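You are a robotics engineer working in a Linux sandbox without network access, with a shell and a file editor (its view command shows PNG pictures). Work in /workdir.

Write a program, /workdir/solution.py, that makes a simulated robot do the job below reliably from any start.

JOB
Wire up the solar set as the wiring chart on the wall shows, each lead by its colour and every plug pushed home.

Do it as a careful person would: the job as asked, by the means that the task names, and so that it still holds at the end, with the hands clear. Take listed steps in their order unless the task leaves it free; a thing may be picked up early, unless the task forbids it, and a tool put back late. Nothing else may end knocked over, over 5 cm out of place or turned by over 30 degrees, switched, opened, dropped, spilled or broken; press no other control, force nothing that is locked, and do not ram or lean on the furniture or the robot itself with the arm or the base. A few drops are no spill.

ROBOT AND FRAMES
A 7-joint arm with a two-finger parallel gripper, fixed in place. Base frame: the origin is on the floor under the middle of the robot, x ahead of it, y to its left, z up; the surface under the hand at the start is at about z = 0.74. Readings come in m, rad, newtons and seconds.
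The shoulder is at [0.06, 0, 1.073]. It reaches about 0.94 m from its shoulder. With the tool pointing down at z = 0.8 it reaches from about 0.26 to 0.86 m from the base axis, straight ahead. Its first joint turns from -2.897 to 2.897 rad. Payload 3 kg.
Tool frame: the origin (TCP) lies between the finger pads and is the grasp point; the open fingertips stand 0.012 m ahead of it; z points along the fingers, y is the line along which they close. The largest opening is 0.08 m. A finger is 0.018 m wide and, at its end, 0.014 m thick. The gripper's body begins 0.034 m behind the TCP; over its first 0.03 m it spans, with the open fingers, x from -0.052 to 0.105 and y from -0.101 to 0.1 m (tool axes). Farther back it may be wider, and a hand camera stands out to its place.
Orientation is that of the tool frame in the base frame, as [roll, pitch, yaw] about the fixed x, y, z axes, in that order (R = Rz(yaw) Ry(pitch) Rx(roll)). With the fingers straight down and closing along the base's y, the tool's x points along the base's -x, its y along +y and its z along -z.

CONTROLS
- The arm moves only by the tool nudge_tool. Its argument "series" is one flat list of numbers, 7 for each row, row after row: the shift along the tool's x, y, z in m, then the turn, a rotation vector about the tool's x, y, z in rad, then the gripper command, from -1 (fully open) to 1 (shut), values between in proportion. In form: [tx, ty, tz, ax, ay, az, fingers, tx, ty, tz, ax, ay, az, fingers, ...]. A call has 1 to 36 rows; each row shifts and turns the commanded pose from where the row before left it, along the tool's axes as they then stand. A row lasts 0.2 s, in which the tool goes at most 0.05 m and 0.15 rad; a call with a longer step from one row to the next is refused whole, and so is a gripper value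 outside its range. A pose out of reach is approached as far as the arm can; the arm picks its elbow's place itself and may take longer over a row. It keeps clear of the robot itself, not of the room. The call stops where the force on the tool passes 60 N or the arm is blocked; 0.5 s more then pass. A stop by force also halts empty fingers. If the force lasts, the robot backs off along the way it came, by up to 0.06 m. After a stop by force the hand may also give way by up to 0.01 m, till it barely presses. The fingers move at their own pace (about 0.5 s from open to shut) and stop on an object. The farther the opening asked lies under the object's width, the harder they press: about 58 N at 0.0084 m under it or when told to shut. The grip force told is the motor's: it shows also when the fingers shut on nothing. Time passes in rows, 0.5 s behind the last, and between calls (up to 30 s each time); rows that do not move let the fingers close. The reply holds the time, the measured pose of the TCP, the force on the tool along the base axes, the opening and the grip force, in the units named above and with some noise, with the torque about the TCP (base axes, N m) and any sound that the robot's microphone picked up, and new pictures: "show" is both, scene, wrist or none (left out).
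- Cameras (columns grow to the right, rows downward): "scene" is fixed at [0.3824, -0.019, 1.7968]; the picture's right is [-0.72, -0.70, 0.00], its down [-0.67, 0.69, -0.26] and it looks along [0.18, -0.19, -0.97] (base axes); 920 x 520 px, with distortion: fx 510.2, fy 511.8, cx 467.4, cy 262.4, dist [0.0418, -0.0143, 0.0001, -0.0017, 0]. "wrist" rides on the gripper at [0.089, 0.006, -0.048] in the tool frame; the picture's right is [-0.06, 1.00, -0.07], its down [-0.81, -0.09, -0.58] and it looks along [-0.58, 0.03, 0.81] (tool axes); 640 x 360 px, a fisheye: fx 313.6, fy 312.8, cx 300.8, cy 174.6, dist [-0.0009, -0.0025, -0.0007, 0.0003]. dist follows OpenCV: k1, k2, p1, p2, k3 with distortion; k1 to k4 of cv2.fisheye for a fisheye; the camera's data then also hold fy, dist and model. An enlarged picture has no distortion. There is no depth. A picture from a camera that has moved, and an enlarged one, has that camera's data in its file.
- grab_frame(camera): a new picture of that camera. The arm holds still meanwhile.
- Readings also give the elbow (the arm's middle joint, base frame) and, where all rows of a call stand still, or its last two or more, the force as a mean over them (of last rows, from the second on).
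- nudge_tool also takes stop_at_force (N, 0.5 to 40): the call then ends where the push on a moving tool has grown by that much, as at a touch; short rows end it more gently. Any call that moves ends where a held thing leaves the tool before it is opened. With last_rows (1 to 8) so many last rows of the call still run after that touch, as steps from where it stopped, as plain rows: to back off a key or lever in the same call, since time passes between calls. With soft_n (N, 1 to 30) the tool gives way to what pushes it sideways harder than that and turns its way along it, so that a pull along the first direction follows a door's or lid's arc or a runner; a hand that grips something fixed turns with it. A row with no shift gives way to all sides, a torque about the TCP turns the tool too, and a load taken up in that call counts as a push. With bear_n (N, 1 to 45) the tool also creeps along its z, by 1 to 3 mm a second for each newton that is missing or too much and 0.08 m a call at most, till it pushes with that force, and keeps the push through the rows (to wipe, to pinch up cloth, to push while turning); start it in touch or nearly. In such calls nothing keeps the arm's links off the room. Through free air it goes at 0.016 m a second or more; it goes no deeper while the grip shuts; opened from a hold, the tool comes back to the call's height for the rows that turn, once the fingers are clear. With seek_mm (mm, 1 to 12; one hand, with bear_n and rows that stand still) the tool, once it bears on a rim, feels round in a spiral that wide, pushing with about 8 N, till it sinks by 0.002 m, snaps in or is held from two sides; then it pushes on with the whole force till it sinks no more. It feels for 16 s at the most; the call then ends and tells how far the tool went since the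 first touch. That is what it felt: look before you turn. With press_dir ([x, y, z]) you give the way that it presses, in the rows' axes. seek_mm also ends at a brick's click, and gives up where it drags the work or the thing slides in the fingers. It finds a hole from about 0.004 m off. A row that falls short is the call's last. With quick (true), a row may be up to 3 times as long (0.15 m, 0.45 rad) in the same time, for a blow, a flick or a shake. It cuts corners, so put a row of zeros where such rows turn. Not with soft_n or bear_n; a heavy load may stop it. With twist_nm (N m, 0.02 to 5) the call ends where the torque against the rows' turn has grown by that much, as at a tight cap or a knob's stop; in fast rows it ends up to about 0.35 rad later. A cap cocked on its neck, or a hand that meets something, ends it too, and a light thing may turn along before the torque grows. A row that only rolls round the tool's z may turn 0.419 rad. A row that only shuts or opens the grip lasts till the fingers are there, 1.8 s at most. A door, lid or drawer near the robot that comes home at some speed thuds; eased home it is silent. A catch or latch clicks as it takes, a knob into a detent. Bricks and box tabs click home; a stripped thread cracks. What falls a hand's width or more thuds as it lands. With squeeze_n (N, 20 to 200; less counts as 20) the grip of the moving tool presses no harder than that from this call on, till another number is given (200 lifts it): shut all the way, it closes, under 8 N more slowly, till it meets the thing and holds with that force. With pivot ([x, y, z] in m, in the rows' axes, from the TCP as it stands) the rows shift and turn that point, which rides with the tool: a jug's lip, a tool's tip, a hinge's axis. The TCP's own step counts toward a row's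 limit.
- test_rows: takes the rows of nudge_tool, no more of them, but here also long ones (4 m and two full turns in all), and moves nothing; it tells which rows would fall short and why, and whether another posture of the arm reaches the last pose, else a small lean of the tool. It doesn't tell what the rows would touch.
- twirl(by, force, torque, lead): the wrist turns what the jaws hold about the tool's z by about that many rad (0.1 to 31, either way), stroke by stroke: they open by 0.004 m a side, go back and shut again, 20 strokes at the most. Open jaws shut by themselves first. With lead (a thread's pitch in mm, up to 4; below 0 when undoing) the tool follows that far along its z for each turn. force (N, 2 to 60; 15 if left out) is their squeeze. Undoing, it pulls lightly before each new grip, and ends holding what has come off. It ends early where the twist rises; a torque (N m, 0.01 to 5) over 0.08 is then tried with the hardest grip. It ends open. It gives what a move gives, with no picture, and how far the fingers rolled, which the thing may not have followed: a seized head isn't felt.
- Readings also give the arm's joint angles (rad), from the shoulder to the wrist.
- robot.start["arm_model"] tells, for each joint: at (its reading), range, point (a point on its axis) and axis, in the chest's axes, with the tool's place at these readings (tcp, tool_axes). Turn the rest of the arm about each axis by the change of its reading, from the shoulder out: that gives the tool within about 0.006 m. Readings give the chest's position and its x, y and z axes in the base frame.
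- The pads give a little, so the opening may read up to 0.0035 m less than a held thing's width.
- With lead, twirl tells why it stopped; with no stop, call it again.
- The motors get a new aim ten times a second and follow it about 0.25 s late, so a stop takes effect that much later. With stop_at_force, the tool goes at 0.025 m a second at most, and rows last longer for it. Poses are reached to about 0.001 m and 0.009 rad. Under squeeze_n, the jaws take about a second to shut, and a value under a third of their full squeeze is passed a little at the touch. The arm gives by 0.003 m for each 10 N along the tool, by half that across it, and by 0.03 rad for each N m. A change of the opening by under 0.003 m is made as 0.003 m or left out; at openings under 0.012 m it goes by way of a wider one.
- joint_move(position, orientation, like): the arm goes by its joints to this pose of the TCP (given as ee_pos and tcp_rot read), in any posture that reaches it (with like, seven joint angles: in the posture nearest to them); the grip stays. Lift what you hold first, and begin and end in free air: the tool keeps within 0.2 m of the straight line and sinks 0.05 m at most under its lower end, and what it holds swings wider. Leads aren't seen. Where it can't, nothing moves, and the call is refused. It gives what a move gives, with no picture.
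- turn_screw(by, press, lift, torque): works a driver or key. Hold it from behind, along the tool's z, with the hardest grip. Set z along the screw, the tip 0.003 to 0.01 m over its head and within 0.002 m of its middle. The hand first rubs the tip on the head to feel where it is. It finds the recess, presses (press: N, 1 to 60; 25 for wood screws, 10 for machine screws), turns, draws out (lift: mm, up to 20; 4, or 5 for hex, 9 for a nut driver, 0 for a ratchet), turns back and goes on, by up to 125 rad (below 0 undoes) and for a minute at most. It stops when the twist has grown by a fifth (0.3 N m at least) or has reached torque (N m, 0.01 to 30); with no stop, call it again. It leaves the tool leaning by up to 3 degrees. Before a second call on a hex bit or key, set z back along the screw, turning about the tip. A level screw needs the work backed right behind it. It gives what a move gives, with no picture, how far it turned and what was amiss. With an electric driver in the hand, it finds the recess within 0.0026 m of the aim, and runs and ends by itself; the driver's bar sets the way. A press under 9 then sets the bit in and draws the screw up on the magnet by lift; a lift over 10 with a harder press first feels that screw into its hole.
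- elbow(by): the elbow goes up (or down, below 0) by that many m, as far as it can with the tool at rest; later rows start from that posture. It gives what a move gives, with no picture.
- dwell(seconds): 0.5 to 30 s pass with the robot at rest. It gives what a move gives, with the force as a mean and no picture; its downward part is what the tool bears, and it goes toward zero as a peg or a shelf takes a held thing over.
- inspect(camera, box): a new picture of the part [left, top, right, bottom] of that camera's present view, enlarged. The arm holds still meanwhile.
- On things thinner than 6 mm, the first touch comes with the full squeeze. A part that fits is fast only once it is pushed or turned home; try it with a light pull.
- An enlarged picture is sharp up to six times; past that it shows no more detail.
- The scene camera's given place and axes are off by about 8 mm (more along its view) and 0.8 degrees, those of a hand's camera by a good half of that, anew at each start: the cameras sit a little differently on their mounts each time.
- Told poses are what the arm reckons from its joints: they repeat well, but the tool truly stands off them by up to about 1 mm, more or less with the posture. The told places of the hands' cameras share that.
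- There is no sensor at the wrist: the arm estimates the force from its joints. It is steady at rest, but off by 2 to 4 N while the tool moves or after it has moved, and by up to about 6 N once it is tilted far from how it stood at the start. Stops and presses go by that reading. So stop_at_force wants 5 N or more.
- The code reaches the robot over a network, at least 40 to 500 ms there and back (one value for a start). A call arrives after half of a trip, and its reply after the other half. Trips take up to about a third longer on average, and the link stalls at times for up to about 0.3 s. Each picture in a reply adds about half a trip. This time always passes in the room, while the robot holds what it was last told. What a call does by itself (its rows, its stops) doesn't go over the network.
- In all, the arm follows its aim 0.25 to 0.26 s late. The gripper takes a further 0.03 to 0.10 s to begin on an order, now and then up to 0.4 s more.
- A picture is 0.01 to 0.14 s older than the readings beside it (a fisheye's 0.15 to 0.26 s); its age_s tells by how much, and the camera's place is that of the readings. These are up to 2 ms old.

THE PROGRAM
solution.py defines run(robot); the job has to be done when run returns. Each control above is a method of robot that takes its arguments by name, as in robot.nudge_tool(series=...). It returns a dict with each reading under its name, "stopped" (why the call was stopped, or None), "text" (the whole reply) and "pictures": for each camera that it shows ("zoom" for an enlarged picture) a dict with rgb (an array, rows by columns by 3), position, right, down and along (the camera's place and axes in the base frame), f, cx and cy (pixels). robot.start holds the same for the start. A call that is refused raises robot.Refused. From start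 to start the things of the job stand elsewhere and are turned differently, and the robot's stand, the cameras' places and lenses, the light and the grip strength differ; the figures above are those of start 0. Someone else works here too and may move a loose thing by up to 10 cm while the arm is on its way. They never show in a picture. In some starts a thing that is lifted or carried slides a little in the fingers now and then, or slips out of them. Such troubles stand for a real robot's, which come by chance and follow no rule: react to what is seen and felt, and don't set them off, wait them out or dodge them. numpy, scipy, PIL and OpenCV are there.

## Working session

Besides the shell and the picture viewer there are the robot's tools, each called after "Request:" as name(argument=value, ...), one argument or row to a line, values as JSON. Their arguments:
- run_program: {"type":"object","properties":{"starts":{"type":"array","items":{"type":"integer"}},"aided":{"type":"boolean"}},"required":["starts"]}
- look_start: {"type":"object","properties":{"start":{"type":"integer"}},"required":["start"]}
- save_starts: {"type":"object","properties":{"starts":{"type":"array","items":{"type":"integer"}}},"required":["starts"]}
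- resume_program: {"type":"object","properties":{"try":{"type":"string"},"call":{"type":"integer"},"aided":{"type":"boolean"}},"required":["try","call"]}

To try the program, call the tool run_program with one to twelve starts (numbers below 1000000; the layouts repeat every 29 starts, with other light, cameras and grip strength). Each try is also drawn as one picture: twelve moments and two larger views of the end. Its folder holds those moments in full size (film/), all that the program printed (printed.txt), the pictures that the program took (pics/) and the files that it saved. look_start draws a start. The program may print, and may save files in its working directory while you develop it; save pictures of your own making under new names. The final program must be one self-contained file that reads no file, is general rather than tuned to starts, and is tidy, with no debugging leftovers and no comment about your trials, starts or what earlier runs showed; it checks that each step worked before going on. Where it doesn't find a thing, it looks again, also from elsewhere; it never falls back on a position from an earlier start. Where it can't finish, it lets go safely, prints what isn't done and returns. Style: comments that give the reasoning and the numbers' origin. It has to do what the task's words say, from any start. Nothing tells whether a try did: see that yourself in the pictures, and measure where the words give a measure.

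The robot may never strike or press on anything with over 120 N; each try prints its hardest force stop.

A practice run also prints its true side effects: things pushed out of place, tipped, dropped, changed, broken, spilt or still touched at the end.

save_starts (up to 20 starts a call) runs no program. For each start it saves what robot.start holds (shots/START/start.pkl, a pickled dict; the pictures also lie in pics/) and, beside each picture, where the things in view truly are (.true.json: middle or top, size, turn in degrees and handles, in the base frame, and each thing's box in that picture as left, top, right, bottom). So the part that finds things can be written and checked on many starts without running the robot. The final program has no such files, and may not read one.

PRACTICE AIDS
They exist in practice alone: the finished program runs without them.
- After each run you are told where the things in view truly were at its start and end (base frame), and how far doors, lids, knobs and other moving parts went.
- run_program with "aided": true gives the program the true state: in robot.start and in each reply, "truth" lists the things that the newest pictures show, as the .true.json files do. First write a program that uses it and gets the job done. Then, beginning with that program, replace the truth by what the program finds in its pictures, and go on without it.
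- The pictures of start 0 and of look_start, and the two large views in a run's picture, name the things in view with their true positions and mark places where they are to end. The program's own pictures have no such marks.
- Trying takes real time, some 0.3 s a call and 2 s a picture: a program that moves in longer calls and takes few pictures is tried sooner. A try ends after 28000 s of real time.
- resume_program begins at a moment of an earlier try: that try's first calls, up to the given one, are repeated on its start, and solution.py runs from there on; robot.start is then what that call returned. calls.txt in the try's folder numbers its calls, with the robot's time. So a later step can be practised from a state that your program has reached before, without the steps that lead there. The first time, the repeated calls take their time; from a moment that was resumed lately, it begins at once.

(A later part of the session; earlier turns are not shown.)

```bash
cd /workdir/dev/src; cat 10_base.py 15_dev.py 20_hand.py
```

```text
import itertools
from collections import Counter
from contextlib import contextmanager, suppress
from dataclasses import dataclass
from functools import partial

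import cv2
import numpy as np
from scipy import ndimage
from scipy.optimize import least_squares
from scipy.sparse import csgraph
from scipy.spatial import cKDTree
from scipy.spatial.transform import Rotation

AHEAD, LEFT, UP = np.eye(3)
DEG = np.pi / 180


# ---------------------------------------------------------------- geometry

def unit(v):
    return v / np.linalg.norm(v, axis=-1, keepdims=True)


def wrap(angle):
    return (angle + np.pi) % (2 * np.pi) - np.pi


def turn(vector):
    """The matrix of a rotation vector."""
    return cv2.Rodrigues(np.array(vector, float))[0]


def turn_vector(matrix):
    return Rotation.from_matrix(matrix).as_rotvec()


def level(heading):
    """The level unit vector of a heading."""
    return np.array([np.cos(heading), np.sin(heading), 0.0])


def attitude(heading, tilt, roll=0.0):
    """Tool axes with the camera at the rear: the fingers point down, swung by
    tilt towards the heading and then rolled about it."""
    return turn(heading * UP) @ turn(roll * AHEAD) @ turn(-tilt * LEFT) @ np.diag([-1.0, 1.0, -1.0])


class View:
    """A picture, with its camera's lens, place and axes (right, down, along)."""

    def __init__(self, picture):
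        self.rgb = np.asarray(picture["rgb"], np.float32)
        self.place = np.array(picture["position"], float)
        u, _, vt = np.linalg.svd(np.array([picture[k] for k in ("right", "down", "along")], float).T)
        self.axes = u @ vt
        self.focal = np.array([picture["f"], picture.get("fy", picture["f"])], float)
        self.centre = np.array([picture["cx"], picture["cy"]], float)
        self.dist = picture.get("dist")
        self.fisheye = picture.get("model") == "fisheye"

    def project(self, points):
        x, y, z = np.moveaxis((points - self.place) @ self.axes, -1, 0)
        if self.fisheye:
            radius = np.hypot(x, y) + 1e-12
            angle = np.arctan2(radius, z)
            gain = angle * np.polyval([*self.dist[::-1], 1], angle ** 2) / radius
            a, b = x * gain, y * gain
        else:
            z = np.maximum(z, 1e-3)
            a, b = x / z, y / z
            if self.dist is not None:
                k1, k2, p1, p2, k3 = self.dist
                r2 = np.minimum(a * a + b * b, 2.5)  # the polynomial folds back outside the picture
                gain = np.polyval([k3, k2, k1, 1], r2)
                a, b = (a * gain + 2 * p1 * a * b + p2 * (r2 + 2 * a * a),
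                        b * gain + 2 * p2 * a * b + p1 * (r2 + 2 * b * b))
        return np.stack([a, b], -1) * self.focal + self.centre

    def margin(self, points):
        """How many pixels inside the picture the points are."""
        pixels = self.project(points)
        return np.minimum(pixels, np.array(self.rgb.shape[1::-1]) - 1 - pixels).min(-1)

    def colours(self, grid):
        """The colours seen at a grid of points (rows by columns by 3)."""
        return cv2.remap(self.rgb, self.project(grid).astype(np.float32), None, cv2.INTER_LINEAR)


class Kinematics:
    """The arm's own model, in the base frame."""

    def __init__(self, start):
        model = start["arm_model"]
        chest, axes = np.array(start["chest position"]), np.array(start["chest axes"])
        self.rest = np.array(model["at"])
        self.low, self.high = np.array(model["range"]).T
        self.points = np.array(model["point"]) @ axes + chest
        self.joint_axes = unit(np.array(model["axis"]) @ axes)
        self.tcp = np.array(model["tcp"]) @ axes + chest
        self.tool = (np.array(model["tool_axes"]) @ axes).T

    def forward(self, joints):
        rotation, shift = np.eye(3), np.zeros(3)
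        points, axes = np.empty((7, 3)), np.empty((7, 3))
        for i, angle in enumerate(joints - self.rest):
            points[i], axes[i] = rotation @ self.points[i] + shift, rotation @ self.joint_axes[i]
            rotation = rotation @ turn(angle * self.joint_axes[i])
            shift = points[i] - rotation @ self.points[i]
        return rotation @ self.tcp + shift, rotation @ self.tool, points, axes

    def carried(self, joints, place):
        """The tool's axes once shoulder and elbow alone have brought it to a place."""
        joints = np.array(joints, float)
        for _ in range(10):
            tcp, tool, points, joint_axes = self.forward(joints)
            joints[:4] += 0.5 * (place - tcp) @ np.linalg.pinv(np.cross(joint_axes, tcp - points)[:4])
        return tool

    def solve(self, place, axes, swing=0.0):
        """Joint angles for a pose, or None. The search sets out with the elbow
        up (swing 0), out to the right (1) or out to the left (-1)."""
        bearing = np.arctan2(*(place - self.points[0])[1::-1])
        twist = wrap(bearing - np.arctan2(-axes[0, 1], axes[1, 1]))
        joints = np.array([bearing - 0.7 * swing, 0.7, 0.7 * swing, 1.9, -0.9 * swing, 0.7, twist + 0.7 * swing])
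        for _ in range(80):
            tcp, tool, points, joint_axes = self.forward(joints)
            error = np.r_[place - tcp, 0.3 * turn_vector(axes @ tool.T)]
            if np.linalg.norm(error) < 5e-4:
                return joints
            jacobian = np.r_[np.cross(joint_axes, tcp - points).T, 0.3 * joint_axes.T]
            step = jacobian.T @ np.linalg.solve(jacobian @ jacobian.T + 5e-4 * np.eye(6), error)
            joints = np.clip(joints + step * min(1, 0.3 / abs(step).max()), self.low + 0.1, self.high - 0.1)
        return None
import pickle, copy, time  #DEV
np.set_printoptions(precision=4, suppress=True, linewidth=200)  #DEV
_kept = [0]  #DEV
def trace(*a): print(*a, file=open("trace.txt", "a"))  #DEV
def _pack(v):  #DEV
    if isinstance(v, View):  #DEV
        d = dict(v.__dict__); d["rgb"] = cv2.imencode(".png", v.rgb.astype(np.uint8))[1]; return ("View", d)  #DEV
    if isinstance(v, list): return [_pack(x) for x in v]  #DEV
    if hasattr(v, "__dataclass_fields__"): return (type(v).__name__, dict(v.__dict__))  #DEV
    return v  #DEV
def keep(tag, **k):  #DEV
    _kept[0] += 1  #DEV
    pickle.dump({a: _pack(b) for a, b in k.items()}, open(f"k{_kept[0]:03d}_{tag}.pkl", "wb"))  #DEV
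    return _kept[0]  #DEV
_notes = {}  #DEV


# ---------------------------------------------------------------- the robot

SNAG_FORCE = 12  # three times the force estimate's error in motion


class Setback(Exception):
    """A step did not work out; the caller makes the hand safe and looks again."""


class Hand:
    """Moves and looks. All poses are in the bench frame, once that is set."""

    def __init__(self, robot):
        self.robot = robot
        self.kinematics = Kinematics(robot.start)
        self.origin, self.frame = np.zeros(3), np.eye(3)
        self.mount_error = np.zeros(6)  # shift and turn of the wrist camera, in tool axes
        self.gap = 0.08  # the opening asked of the fingers
        self.reading = robot.start
        self.heard = ""
        self.aim = self.place, self.axes
        self.lens = View(robot.start["pictures"]["wrist"])
        self.lens.place = (self.lens.place - self.place) @ self.axes
        self.lens.axes = self.axes.T @ self.lens.axes

    @property
    def place(self):
        return (np.array(self.reading["ee_pos"]) - self.origin) @ self.frame

    @property
    def axes(self):
        return self.frame.T @ Rotation.from_euler("xyz", self.reading["tcp_rot"]).as_matrix()

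    @property
    def force(self):
        return np.array(self.reading.get("mean force", self.reading["contact_force"])) @ self.frame

    @property
    def opening(self):
        return self.reading["opening"]

    @property
    def shoulder(self):
        return (self.kinematics.points[0] - self.origin) @ self.frame

    def shift_frame(self, origin, heading):
        """Goes over to the frame that has this origin and heading in the present one."""
        spin = turn(heading * UP)
        self.origin, self.frame = self.origin + self.frame @ origin, self.frame @ spin
        self.aim = (self.aim[0] - origin) @ spin, spin.T @ self.aim[1]

    def posture(self, place, axes, swing=0.0):
        return self.kinematics.solve(self.origin + self.frame @ place, self.frame @ axes, swing)

    def reaches(self, place, axes):
        return any(self.posture(place, axes, swing) is not None for swing in (0, 1, -1))

    def stiff_wristed(self, place):
        """The pose at a place if the hand gets there without turning its wrist."""
        return place, self.frame.T @ self.kinematics.carried(self.reading["joint angles"], self.origin + self.frame @ place)

    def rows(self, poses, speed):
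        """Rows of 0.2 s that lead from the commanded pose straight through the poses."""
        place, axes = self.aim
        fingers = 1 - self.gap / 0.04
        rows = []
        for goal, goal_axes in poses:
            shift, spin = goal - place, turn_vector(axes.T @ goal_axes)
            count = max(1, int(np.ceil(max(np.linalg.norm(shift) / (0.2 * speed), np.linalg.norm(spin) / 0.12))))
            for _ in range(count):
                rows.append([float(v) for v in (*(shift @ axes / count), *(spin / count), fingers)])
                axes = axes @ turn(spin / count)
            place = goal
        return rows

    def can_follow(self, *poses):
        """Whether the arm gets through the poses from its present posture."""
        series = []
        for (place, axes), (goal, goal_axes) in zip((self.aim, *poses), poses):
            series += [*((goal - place) @ axes), *turn_vector(axes.T @ goal_axes), 0]
        verdict = self.robot.test_rows(series=[float(v) for v in series])["text"]
        if "fall short" in verdict: trace("test_rows:", verdict[:400], self.reading["joint angles"])  #DEV
        return "fall short" not in verdict

    def move(self, *poses, speed=0.2, **options):
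        """Goes through the poses (place, axes). False if the arm stopped or fell short."""
        rows = self.rows(poses, speed)
        for first in range(0, len(rows), 36):
            self.reading = self.robot.nudge_tool(series=sum(rows[first:first + 36], []), **options)
            self.heard += str(self.reading.get("heard", ""))
            if self.reading["stopped"] or "out of reach" in self.reading["text"]:
                "as was asked" in str(self.reading["stopped"]) or trace("move:", self.reading["stopped"], [x for x in self.reading["text"].split("\n") if "reach" in x], self.reading["joint angles"])  #DEV
                self.aim = self.place, self.axes
                return False
        self.aim = poses[-1]
        return True

    def go(self, *poses, **options):
        """A move that has to arrive."""
        if not self.move(*poses, **options):
            raise Setback(self.reading["stopped"] or "a pose is out of reach")

    def nudge(self, shift, **options):
        return self.move((self.aim[0] + shift, self.aim[1]), **options)

    def snags(self, pose):
        """Goes gently towards a pose; True if something held the hand back."""
        self.move(pose, stop_at_force=SNAG_FORCE)
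        return bool(self.reading["stopped"])

    def rest(self):
        """Stands still, which lets the arm settle and gives the force as a mean."""
        self.move(self.aim, self.aim)

    def settle(self):
        """Takes out the error, up to a few mm, with which the arm has reached its aim."""
        self.rest()
        aim = self.aim
        if self.nudge(aim[0] - self.place):
            self.aim = aim

    def lean(self, shift):
        """A small, slow step, and the mean force that is felt at its end."""
        self.go(*[(self.aim[0] + shift, self.aim[1])] * 3, speed=0.012)
        return self.force

    def set_gap(self, gap, gently=False):
        self.gap = gap
        self.move(self.aim, self.aim, squeeze_n=20 if gently else 200)  # the least limit there is, or none

    def swing_to(self, place, axes, swing=0.0):
        """Goes by the joints into a fresh posture, which unwinds the wrist. Free air only."""
        like = self.posture(place, axes, swing)
        if like is None:
            return False
        try:
            self.reading = self.robot.joint_move(
                position=(self.origin + self.frame @ place).tolist(),
                orientation=Rotation.from_matrix(self.frame @ axes).as_euler("xyz").tolist(), like=like.tolist())
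        except self.robot.Refused:
            trace("joint_move refused")  #DEV
            return False
        self.aim = self.place, self.axes
        return not self.reading["stopped"]

    def view(self, picture, on_wrist=True):
        view = View(picture)
        view.place, view.axes = (view.place - self.origin) @ self.frame, self.frame.T @ view.axes
        if on_wrist:
            view.place = view.place + self.axes @ self.mount_error[:3]
            view.axes = turn(self.axes @ self.mount_error[3:]) @ view.axes
        return view

    def look(self, camera="wrist"):
        return self.view(self.robot.grab_frame(camera=camera)["pictures"][camera], camera == "wrist")

    def zoom(self, points):
        """An enlarged wrist picture that takes in the points, as far as the camera sees them."""
        size = np.array(self.lens.rgb.shape[1::-1])
        pixels = self.lens.project((points - self.place) @ self.axes - self.mount_error[:3])
        low = np.clip(pixels.min(0), 0, size - 40)
        high = np.clip(pixels.max(0), low + 40, size)
        reply = self.robot.inspect(camera="wrist", box=[int(v) for v in (*low, *high)])
        return self.view(reply["pictures"]["zoom"])

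    def cord_on_pads(self):
        """Whether a cord hangs on the ledge that the top of each pad makes, and so hides some of
        the nearly black pads. These are 18 by 8 by 15 mm, and are looked for within 2 mm of their place."""
        y, way = np.meshgrid(self.opening / 2 + np.linspace(0.0006, 0.0072, 12), np.linspace(-0.016, 0.014, 40))
        x, z = 0.009 + np.minimum(way, 0), -0.0055 + np.maximum(way, 0)  # over the ledge, then down the face
        pads = self.place + np.hstack([np.dstack([x, y, z]), np.dstack([x, -y, z])]) @ self.axes.T
        view = self.zoom(np.concatenate([pads + self.axes @ [0, edge, edge] for edge in (-0.005, 0.005)]).reshape(-1, 3))
        hidden = []
        for shift in itertools.product([0], np.linspace(-0.002, 0.002, 11), np.linspace(-0.002, 0.002, 5)):
            colours = view.colours(pads + self.axes @ shift) + 10  # the offset calms the grain
            ratio = colours / np.maximum(*(np.median(side, (0, 1)) for side in np.split(colours, 2)))
            tinted = ratio.max(2) > np.maximum(1.6 * ratio.min(2), 0.8)
            hidden.append(np.mean(tinted | (ratio.min(2) > 2.3)))  # direct light makes a pad only twice as bright
        n = keep("pads", view=view, place=self.place, axes=self.axes, opening=self.opening, share=min(hidden))  #DEV
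        if min(hidden) > 0.01: trace("  pads", n, min(hidden))  #DEV
        return min(hidden) > 0.03
```

```bash
cd /workdir/dev/src; cat 30_bench.py 40_sight.py 50_room.py
```

```text
# ---------------------------------------------------------------- the bench

# The set at its nominal size, measured in calibrated wrist pictures. Its eight sockets stand in
# one line and are numbered from the left.
SOCKET_NAMES = ["the panel", "the lamp", "the controller's PANEL", "the controller's LAMP",
                "the controller's FAN", "the controller's BATTERY", "the fan", "the battery"]
SOCKET_PITCH = 0.044
SOCKET_Y = np.array([0.33, 0.175, *(SOCKET_PITCH * np.array([1.5, 0.5, -0.5, -1.5])), -0.175, -0.33])
SOCKET_HEIGHT = 0.04
RING_RADIUS = 0.0091  # the white ring round each socket


def spot_bench(view, height):
    """Finds the controller's blue top with the battery's red top beside it in a scene picture.
    Gives a score (2 is a perfect match), the bench frame's origin and its heading."""
    step = 0.005
    x, y = np.meshgrid(np.arange(-1.1, 1.2, step), np.arange(-1.15, 1.15, step))
    tops = view.colours(np.dstack([x, y, np.full_like(x, height + 0.1)]))  # both are 0.1 m tall
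    hue, saturation, value = cv2.split(cv2.cvtColor(tops / 255, cv2.COLOR_RGB2HSV))
    blue = np.float32((hue > 185) & (hue < 260) & (saturation > 0.3) & (value > 0.15))
    red = np.float32(((hue > 315) | (hue < 30)) & (saturation > 0.58) & (value > 0.2))
    dx, dy = np.meshgrid(*[np.arange(-26, 27) * step] * 2)
    best = -np.inf, None, None
    for heading in np.arange(-180, 180, 3) * DEG:
        ahead, left = level(heading), level(heading + np.pi / 2)
        deep, wide = dx * ahead[0] + dy * ahead[1], dx * left[0] + dy * left[1]

        def match(mask, width, depth):
            outside = np.maximum(abs(wide) - width / 2, abs(deep) - depth / 2)
            top = outside < 0
            border = (outside > 0.01) & (outside < 0.035) & (deep > -depth / 2)  # the front may show
            return cv2.filter2D(mask, -1, np.float32(top / top.sum() - border / border.sum()))

        offset = SOCKET_Y[-1] * left / step
        score = match(blue, 0.18, 0.055) + ndimage.shift(match(red, 0.15, 0.065), -offset[1::-1], order=0)
        at = np.unravel_index(score.argmax(), score.shape)
        if score[at] > best[0]:
            best = score[at], np.array([x[at], y[at], height]) - 0.028 * ahead, heading
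    return best


def find_rings(view):
    """Where the sight lines to the sockets' rings cross the plane x = 0. Drawn on that plane
    a ring is a true circle, however the camera stands."""
    step, half = 0.001, 13
    y, z = np.meshgrid(np.arange(-0.46, 0.46, step), np.arange(-0.03, 0.11, step))
    grid = np.dstack([0 * y, y, z])
    whiteness = view.colours(grid).min(2)
    distance = np.hypot(*np.meshgrid(*[np.arange(-half, half + 1) * step] * 2))
    radii = RING_RADIUS * np.array([0.78, 0.88, 1.0, 1.12, 1.25])
    scores = np.array([cv2.matchTemplate(
        whiteness, cv2.GaussianBlur(np.float32((distance > 0.38 * r) & (distance < r)), (0, 0), 0.7),
        cv2.TM_CCOEFF_NORMED) for r in radii])
    best = scores.max(0)
    angles = np.linspace(0, 2 * np.pi, 48, endpoint=False)
    spokes = np.c_[0 * angles, np.cos(angles), np.sin(angles)]
    harmonics = np.c_[np.ones(48), spokes[:, 1:], np.cos(2 * angles), np.sin(2 * angles)]
    rings = []
    for i, j in np.argwhere((best > 0.65) & (best == ndimage.maximum_filter(best, 15))):
        centre, radius = grid[i + half, j + half], radii[scores[:, i, j].argmax()]
        for _ in range(3):
            along = np.linspace(0.7, 1.25, 45) * radius
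            fall = -np.gradient(view.colours(centre + spokes[:, None] * along[:, None]).mean(2), axis=1)
            weight = np.maximum(fall - 0.5 * fall.max(1, keepdims=True), 0) + 1e-9
            rim = weight @ along / weight.sum(1)
            fit = np.linalg.lstsq(harmonics, rim, rcond=None)[0]
            radius, centre = fit[0], centre + [0, fit[1], fit[2]]
        # Letters and half-hidden rings are not this round; very slanting views are not exact.
        if np.std(harmonics @ fit - rim) < 0.0003 and unit(centre - view.place)[0] > 0.5:
            rings.append(centre)
    return np.array(rings).reshape(-1, 3)


def name_rings(view, rings):
    """Tells which socket each ring belongs to: {socket number: ring}. A rough bench frame shifts,
    stretches and tapers the row of rings, so the likeliest such change is searched for."""
    if len(rings) < 4:
        return {}
    rings = rings[abs(rings[:, 2] - np.median(rings[:, 2])) < 0.025]
    aside = rings[:, 1] - view.place[1]
    changes = np.array(list(itertools.product(
        np.arange(-0.06, 0.061, 0.004), np.arange(-0.2, 0.21, 0.02), np.arange(-0.3, 0.31, 0.1))))
    moved = rings[:, 1] + changes @ np.array([aside ** 0, aside, aside ** 2])
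    miss = abs(moved[:, :, None] - SOCKET_Y)
    cost = (np.minimum(miss.min(2) / 0.012, 1) ** 2).sum(1) + ((changes / [0.08, 0.4, 0.8]) ** 2).sum(1)
    named = {int(row.argmin()): ring for row, ring in zip(miss[cost.argmin()], rings) if row.min() < 0.012}
    return named if len(named) >= 4 else {}


def adjust(sightings):
    """Solves for the sockets' places and the camera's mounting error together.
    Gives both, and by how much each sight line misses its socket."""
    numbers, places, lines, tools = (np.array(column) for column in zip(*sightings))
    nominal = np.c_[0 * SOCKET_Y, SOCKET_Y, np.full(8, SOCKET_HEIGHT)].ravel()

    def misses(x):
        to_socket = x[6:].reshape(8, 3)[numbers] - places - tools @ x[:3]
        return np.cross(to_socket, Rotation.from_rotvec(tools @ x[3:6]).apply(lines))

    def residuals(x):
        # Each term is scaled by its spread: a sight line, the mount's shift and turn, the rough frame.
        return np.r_[misses(x).ravel() / 0.0003, x[:3] / 0.008, x[3:6] / 0.008, (x[6:] - nominal) / 0.1]

    x = least_squares(residuals, np.r_[np.zeros(6), nominal], x_scale=0.001, loss="soft_l1").x
    return x[6:].reshape(8, 3), x[:6], np.linalg.norm(misses(x), axis=1)


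def survey(hand):
    """Sights the sockets with the hand turned in many ways, which also calibrates its camera.
    Puts the bench frame on them, and gives their places and the set's size against the nominal."""
    # x, y, z, heading, tilt, roll; the hand stays 0.06 m short of the devices, twice the rough frame's error.
    stations = [(-0.18, 0, 0.18, 0, 5, 0), (-0.15, 0.1, 0.17, 30, 0, 0), (-0.13, 0.29, 0.14, 0, 5, 0),
                (-0.15, 0.22, 0.15, -30, 5, 0), (-0.15, 0.05, 0.17, 0, 0, 22), (-0.11, 0, 0.09, 0, 14, 0),
                (-0.15, -0.16, 0.15, 35, 10, 0), (-0.15, -0.12, 0.15, -35, 10, 0),
                (-0.15, -0.2, 0.15, 0, 15, -22), (-0.1, -0.28, 0.09, 0, 22, 0)]
    sightings = []
    for aside in (0, 0.03, -0.03):  # a second round from elsewhere if the fingers hid too much
        for x, y, z, *angles in stations:
            if hand.move((np.array([x, y + aside, z]), attitude(*np.array(angles) * DEG)), speed=0.15):
                hand.rest()
                view = hand.look()
                keep("survey", view=view, axes=hand.axes)  #DEV
                sightings += [(number, view.place, unit(ring - view.place), hand.axes)
                              for number, ring in name_rings(view, find_rings(view)).items()]
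        if len(sightings) < 24:
            continue
        sockets, mount_error, misses = adjust(sightings)
        seen = np.bincount([s[0] for s, miss in zip(sightings, misses) if miss < 0.001], minlength=8)
        trace("survey", seen, len(misses), np.sort(misses)[[len(misses) // 2, -1]] * 1000, mount_error * 1000)  #DEV
        if seen.min() >= 2:
            middle = sockets[2:6].mean(0)
            size = np.linalg.norm(sockets[2] - sockets[5]) / (3 * SOCKET_PITCH)
            origin = middle - size * SOCKET_HEIGHT * UP
            heading = -np.arctan(np.polyfit(sockets[:, 1], sockets[:, 0], 1)[0])
            hand.mount_error = mount_error
            hand.shift_frame(origin, heading)
            trace("frame change", origin, heading / DEG, "size", size)  #DEV
            return (sockets - origin) @ turn(heading * UP), size
    raise Setback("the sockets were not found")


# ---------------------------------------------------------------- the chart and the leads, by sight

# Range of hue (degrees) and least saturation, once the light's cast is taken out.
HUES = {"yellow": (28, 72, 0.46), "green": (85, 175, 0.26), "red": (-35, 20, 0.38)}
COLOURS = [*HUES, "white"]
DEVICE_SOCKETS, CONTROLLER_SOCKETS = [0, 1, 6, 7], [2, 3, 4, 5]
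BENCH_FRONT, BENCH_SIDE = -0.268, 0.465

# A plug at its nominal size: a square body with the pin ahead and a tapering boot behind.
PLUG_WIDTH, PLUG_LENGTH, PIN_LENGTH, BOOT_LENGTH = 0.013, 0.03, 0.008, 0.011
CORD_WIDTH = 0.0045
CORD_STEP = 0.005  # between the points of a traced cord


def colour_masks(relative):
    """Which pixels have each lead's colour, given their ratio to a neutral background."""
    hue, saturation, value = cv2.split(cv2.cvtColor(np.float32(relative), cv2.COLOR_RGB2HSV))
    masks = {colour: ((hue - low) % 360 < high - low) & (saturation * np.minimum(2.2 * value, 1) > least)
             for colour, (low, high, least) in HUES.items()}
    # White is 1.2 to 1.9 times as bright as the bench. Its edge is cut at a quarter of the contrast,
    # and is sharp, which that of a patch of light is not.
    excess = relative.mean(2) - 1
    bright = (saturation < 0.28) & (excess > np.maximum(0.09, 0.25 * ndimage.maximum_filter(excess, 7)))
    parts, count = ndimage.label(bright)
    rims = parts * ~ndimage.binary_erosion(bright)
    sharpness = ndimage.median(ndimage.morphological_gradient(np.maximum(excess, -0.02), 5), rims, np.arange(count + 1))
    masks["white"] = bright & (sharpness > 0.15)[parts]
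    return masks


def chart_wiring(view):
    """The two sockets that the chart joins by each colour, or None if it is not plain to read.
    The chart hangs 0.18 m behind the sockets; its lines are read where they leave the devices'
    boxes and where they enter the controller's."""
    y, z = np.meshgrid(np.arange(-0.2, 0.2, 0.001), np.arange(0.222, 0.32, 0.001))
    sheet = view.colours(np.dstack([np.full_like(y, 0.18), y, z]))
    masks = colour_masks(sheet / (np.median(sheet, (0, 1)) + 1))
    wiring = {colour: [] for colour in COLOURS}
    for sockets, pitch, height in ((DEVICE_SOCKETS, 0.105, 0.3), (CONTROLLER_SOCKETS, 0.064, 0.234)):
        windows = [(abs(y - column * pitch) < 0.02) & (abs(z - height) < 0.012) for column in (1.5, 0.5, -0.5, -1.5)]
        # A line fills a fifth of its window; the white one is the one that leaves it blank.
        found = [next((c for c in HUES if masks[c][window].mean() > 0.06), "white") for window in windows]
        if len(set(found)) < 4:
            return None
        for colour, socket in zip(found, sockets):
            wiring[colour].append(socket)
    return {colour: sorted(sockets) for colour, sockets in wiring.items()}


def read_chart(hand):
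    for place in ((-0.2, 0, 0.42), (-0.15, 0.08, 0.4), (-0.15, -0.08, 0.45)):
        if hand.move((np.array(place), attitude(0, 30 * DEG))):
            hand.rest()
            wiring = chart_wiring(hand.zoom(np.array([[0.18, y, z] for y in (-0.25, 0.25) for z in (0.15, 0.4)])))
            if wiring:
                return wiring
    raise Setback("the wiring chart could not be read")


@dataclass(eq=False)
class End:
    """A loose end of a lead: the middle of its plug's body and where the pin points. If the plug
    is not to be seen, the place is where the lead goes out of sight, and there is no heading."""
    place: np.ndarray
    heading: float = None
    misfit: float = None


class Plan:
    """Pictures taken from one place, redrawn as a map at the height of a lying plug's axis."""

    def __init__(self, views, size, low, high, step):
        self.size, self.step, self.eye = size, step, views[0].place
        x, y = np.mgrid[low[0]:high[0]:step, low[1]:high[1]:step]
        self.grid = np.dstack([x, y, np.full_like(x, size * PLUG_WIDTH / 2)])
        # The map ends under the sockets' white rings, and short of the frame that shows at the bench's corners.
        far = self.onto_map(np.array([0, 0, size * (SOCKET_HEIGHT - RING_RADIUS) - 0.002]))[0]
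        margins = np.array([view.margin(self.grid) for view in views])
        self.seen = (margins.max(0) > 1) & (x < far) & (abs(y) < BENCH_SIDE - np.where(x < BENCH_FRONT + 0.004, 0.025, 0.01))
        bare = self.seen & (x > BENCH_FRONT + 0.005) & (x < -0.008)
        self.relative = np.zeros_like(self.grid)
        for number, view in enumerate(views):
            colours = cv2.GaussianBlur(view.colours(self.grid), (0, 0), 0.0005 / step)
            part, sample = margins.argmax(0) == number, bare & (margins[number] > 1)
            if sample.any():
                self.relative[part] = (colours / self.background(colours, sample))[part]
        self.masks = {colour: self.seen & ndimage.binary_opening(mask, np.ones((round(0.002 / step),) * 2))
                      for colour, mask in colour_masks(self.relative).items()}

    def background(self, colours, sample):
        """The bench top's own colour, shadows included: the median over 0.06 m, in which leads are few."""
        stride = round(0.004 / self.step)
        tint = colours / (np.median(colours[sample], 0) + 1)
        sample = sample & (tint.min(2) > 0.8 * tint.max(2))
        thinned = np.where(sample[..., None], colours, np.nan)[::stride, ::stride]
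        padded = np.pad(thinned, ((7, 7), (7, 7), (0, 0)), constant_values=np.nan)
        windows = np.lib.stride_tricks.sliding_window_view(padded, (15, 15), (0, 1))[::2, ::2]
        known = sample[::2 * stride, ::2 * stride]
        median = np.ones((*known.shape, 3), np.float32)
        median[known] = np.nanmedian(windows[known], (2, 3))
        nearest = ndimage.distance_transform_edt(~known, return_distances=False, return_indices=True)
        return cv2.resize(median[tuple(nearest)], colours.shape[1::-1]) + 0.1

    def onto_map(self, points):
        """Where points at any height appear on the map."""
        return self.eye + (points - self.eye) * (self.grid[0, 0, 2] - self.eye[2]) / (points[..., 2:] - self.eye[2])

    def read(self, layer, points):
        cells = (self.onto_map(points) - self.grid[0, 0])[..., :2] / self.step
        return ndimage.map_coordinates(layer, np.moveaxis(cells, -1, 0), float, order=0, mode="nearest")

    def socket_colour(self, socket):
        """The colour of the plug that sticks in a socket, or None. Another cord may lie across it."""
        top = socket + self.size * np.array([[x, y, PLUG_WIDTH / 2] for x in np.linspace(-0.024, -0.014, 6)
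                                             for y in np.linspace(-0.004, 0.004, 9)])
        shares = {colour: self.read(mask, top).mean() for colour, mask in self.masks.items()}
        return max(shares, key=shares.get) if sum(shares.values()) > 0.7 else None

    def outline(self, colour, points, middle, heading):
        """About how far the points lie outside the outline of a plug and the start of its cord.
        Seen at a slant, the top is drawn away from the camera and the underside towards it."""
        half_width, half_length = self.size * PLUG_WIDTH / 2, self.size * PLUG_LENGTH / 2
        axes = turn(heading * UP)[:2, :2]
        slant = (middle - self.eye[:2]) @ axes / (self.eye[2] - half_width) + 1e-9
        # The rounded edges cut a fifth off that, and a white plug's flanks are as dim as the bench.
        top, bottom = half_width * np.array([0.8, 0.4 if colour == "white" else -0.8])
        along, across = ((points - middle) @ axes - slant * (top + bottom) / 2).T
        smear, normal = abs(slant) * (top - bottom) / 2, unit(slant[::-1] * [1, -1])
        body = np.max([abs(along) - half_length - smear[0], abs(across) - half_width - smear[1],
                       abs(along * normal[0] + across * normal[1]) - abs(normal) @ [half_length, half_width]], 0)
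        radius = np.interp(-along - half_length, [0, self.size * BOOT_LENGTH], [0.65 * half_width, CORD_WIDTH / 2])
        return np.minimum(body, np.maximum(abs(across) - radius * np.hypot(1, slant[1]), along))

    def fit_plug(self, colour, guess):
        """Fits the outline to the colour's mask. Other leads may lie on top, so their pixels don't count."""
        hidden = ~self.seen | np.any([mask for other, mask in self.masks.items() if other != colour], 0)
        fit = np.r_[guess[:2], 0.0]
        for headings in (np.arange(0, 360, 10) * DEG, None):
            near = (np.linalg.norm(self.grid[..., :2] - fit[:2], axis=2) < 0.028) & ~hidden
            points, mask = self.grid[near][:, :2], self.masks[colour][near]

            def misses(x):
                return 0.5 - 0.5 * np.tanh(self.outline(colour, points, x[:2], x[2]) / self.step) - mask

            if headings is None:
                starts = [fit]
            else:
                heading = min(headings, key=lambda h: np.sum(misses(np.r_[fit[:2], h]) ** 2))
                starts = [np.r_[fit[:2], heading + flip] for flip in (0, np.pi)]
            best = min((least_squares(misses, x, x_scale=[0.001, 0.001, 0.1], max_nfev=25) for x in starts),
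                       key=lambda result: result.cost)
            fit = best.x
        # The misfit is a share of the body's area, taken close to the axis, as its own cord may run alongside.
        corridor = abs((points - fit[:2]) @ level(fit[2] + np.pi / 2)[:2]) < 0.011
        misfit = np.sum(best.fun[corridor] ** 2) * self.step ** 2 / (PLUG_WIDTH * PLUG_LENGTH)
        return End(np.r_[fit[:2], self.grid[0, 0, 2]], wrap(fit[2]), misfit)

    def plugs(self, colour):
        """The plugs of one colour, best fit first: they are where the mask is twice as thick as a cord."""
        depth = ndimage.distance_transform_edt(self.masks[colour]) * self.step
        thick, count = ndimage.label(depth > 0.004)
        cores = [(thick == n) & (depth > 0.75 * depth[thick == n].max()) for n in range(1, count + 1)]
        found = []
        for plug in sorted((self.fit_plug(colour, self.grid[core].mean(0)) for core in cores), key=lambda p: p.misfit):
            # Two cords side by side are as thick, but leave over a third of the outline empty.
            if (plug.misfit < 0.33 and self.read(self.seen, plug.place[None]).all()
                    and all(np.linalg.norm(plug.place - other.place) > 0.01 for other in found)):
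                found.append(plug)
        return found

    def covered(self, colour, plug):
        """Whether another lead lies across a plug's nose, and would be carried along. It has to show
        on both sides, as the shiny pin may pass for white."""
        nose = plug.place + 0.005 * UP + np.linspace(0, self.size * (PLUG_LENGTH / 2 + PIN_LENGTH) * level(plug.heading), 24)
        aside = 0.004 * level(plug.heading + np.pi / 2)
        return any(self.read(mask, nose + aside).any() and self.read(mask, nose - aside).any()
                   for other, mask in self.masks.items() if other != colour)

    def sticks_out(self, colour, socket):
        """How far short of home a socket's plug is, by the rear of its body."""
        length = self.size * PLUG_LENGTH
        plug = self.fit_plug(colour, self.onto_map(socket - length / 2 * AHEAD))
        return self.onto_map(socket - length * AHEAD)[0] - (plug.place[0] - length / 2)

    def cord(self, colour, start=None, end=None):
        """The line along a lead. An end that is not given is as far as the lead shows."""
        stride = round(0.002 / self.step)
        points = self.grid[::stride, ::stride][self.masks[colour][::stride, ::stride]]
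        if len(points) < 20:
            return None
        tree = cKDTree(points)
        # Hops of up to 0.04 m pass under other leads; their steep price keeps the line on the mask elsewhere.
        hops = tree.sparse_distance_matrix(tree, 0.04, output_type="coo_matrix").tocsr()
        hops.data *= 1 + np.minimum(hops.data / 0.004, 3)
        parts = csgraph.connected_components(hops)[1]
        main = np.flatnonzero(parts == np.bincount(parts).argmax())

        def farthest(first):
            return main[csgraph.dijkstra(hops, indices=first)[main].argmax()]

        def nearest(point):
            return main[np.linalg.norm(points[main] - point, axis=1).argmin()]

        first = farthest(main[0]) if start is None else nearest(start)
        route = [farthest(first) if end is None else nearest(end)]
        before = csgraph.dijkstra(hops, indices=first, return_predecessors=True)[1]
        while route[-1] != first:
            route.append(before[route[-1]])
        line = np.array([points[near].mean(0) for near in tree.query_ball_point(points[route[::-1]], 0.007)])
        length = np.r_[0, np.linalg.norm(np.diff(line, axis=0), axis=1).cumsum()]
        if length[-1] < 0.03:
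            return None
        return np.array([np.interp(np.arange(0, length[-1], CORD_STEP), length, column) for column in line.T]).T


# ---------------------------------------------------------------- room for the hand

def box_points(x, y, z):
    """Points at most 12 mm apart on the faces of a box, given by its three ranges."""
    ticks = [np.linspace(low, high, int(np.ceil(abs(high - low) / 0.012)) + 1) for low, high in (x, y, z)]
    points = np.array(list(itertools.product(*ticks)))
    return points[((points == points[0]) | (points == points[-1])).any(1)]


OPEN = 0.024  # the opening for all grips: 5 mm to spare on either side of a plug
# The hand in tool axes: fingers, body, the block on its front, camera, flange and wrist.
HULL = np.concatenate([box_points(*box) for box in (
    ((-0.009, 0.009), (-0.026, 0.026), (-0.01, 0.012)), ((-0.01, 0.01), (-0.039, 0.039), (-0.034, -0.012)),
    ((-0.022, 0.022), (-0.104, 0.104), (-0.06, -0.034)), ((-0.03, 0.03), (-0.104, 0.104), (-0.11, -0.06)),
    ((-0.052, -0.03), (-0.018, 0.018), (-0.082, -0.046)), ((0.07, 0.105), (-0.018, 0.018), (-0.085, -0.05)),
    ((-0.044, 0.044), (-0.09, 0.044), (-0.155, -0.11)), ((-0.06, 0.06), (-0.06, 0.06), (-0.3, -0.155)))])

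# The devices at their nominal size, as boxes standing on the bench: the sockets that they are
# centred on, then front, back, half width and top.
DEVICES = [([0], 0, 0.04, 0.034, 0.067), ([0], 0.05, 0.17, 0.095, 0.26), ([1], 0, 0.062, 0.031, 0.135),
           ([3, 4], 0, 0.07, 0.094, 0.112), ([6], 0, 0.062, 0.031, 0.067), ([6], 0.004, 0.06, 0.051, 0.175),
           ([7], -0.001, 0.07, 0.078, 0.102)]


class Room:
    """What the hand has to keep clear of, as boxes in the bench frame."""

    def __init__(self, sockets, size, filled):
        boxes = [([0.16, -1, -1], [1, 1, 1])]  # the wall
        # Other people's things stand on the tables to either side.
        boxes += [([-0.4, BENCH_SIDE + 0.02, -1], [1, 1, 0.32]), ([-0.4, -1, -1], [1, -BENCH_SIDE - 0.015, 0.32])]
        for numbers, *shape in DEVICES:
            front, back, half_width, top = size * np.array(shape)
            y = sockets[numbers, 1].mean()
            boxes.append(([front, y - half_width, -1], [back, y + half_width, top]))
        # A plug in its socket counts with the first centimetre of its cord; the rest gives way.
        boxes += [(sockets[n] - [0.052, 0.007, 1], sockets[n] + [0, 0.007, 0.005]) for n in filled]
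        self.low, self.high = np.array(boxes).transpose(1, 0, 2)[:, :, None]

    def clearance(self, place, axes):
        points = place + HULL @ axes.T
        return np.maximum(self.low - points, points - self.high).max(2).min()

    def allows(self, *poses, spare=0.004):
        """Whether the hand stays clear in the poses and on the straight ways between them."""
        for (place, axes), (goal, goal_axes) in zip(poses, poses[1:]):
            spin = turn_vector(axes.T @ goal_axes)
            count = int(np.linalg.norm(goal - place) / 0.02 + np.linalg.norm(spin) / 0.2) + 1
            for share in np.arange(count) / count:
                if self.clearance(place + share * (goal - place), axes @ turn(share * spin)) < spare:
                    return False
        return self.clearance(*poses[-1]) >= spare
```

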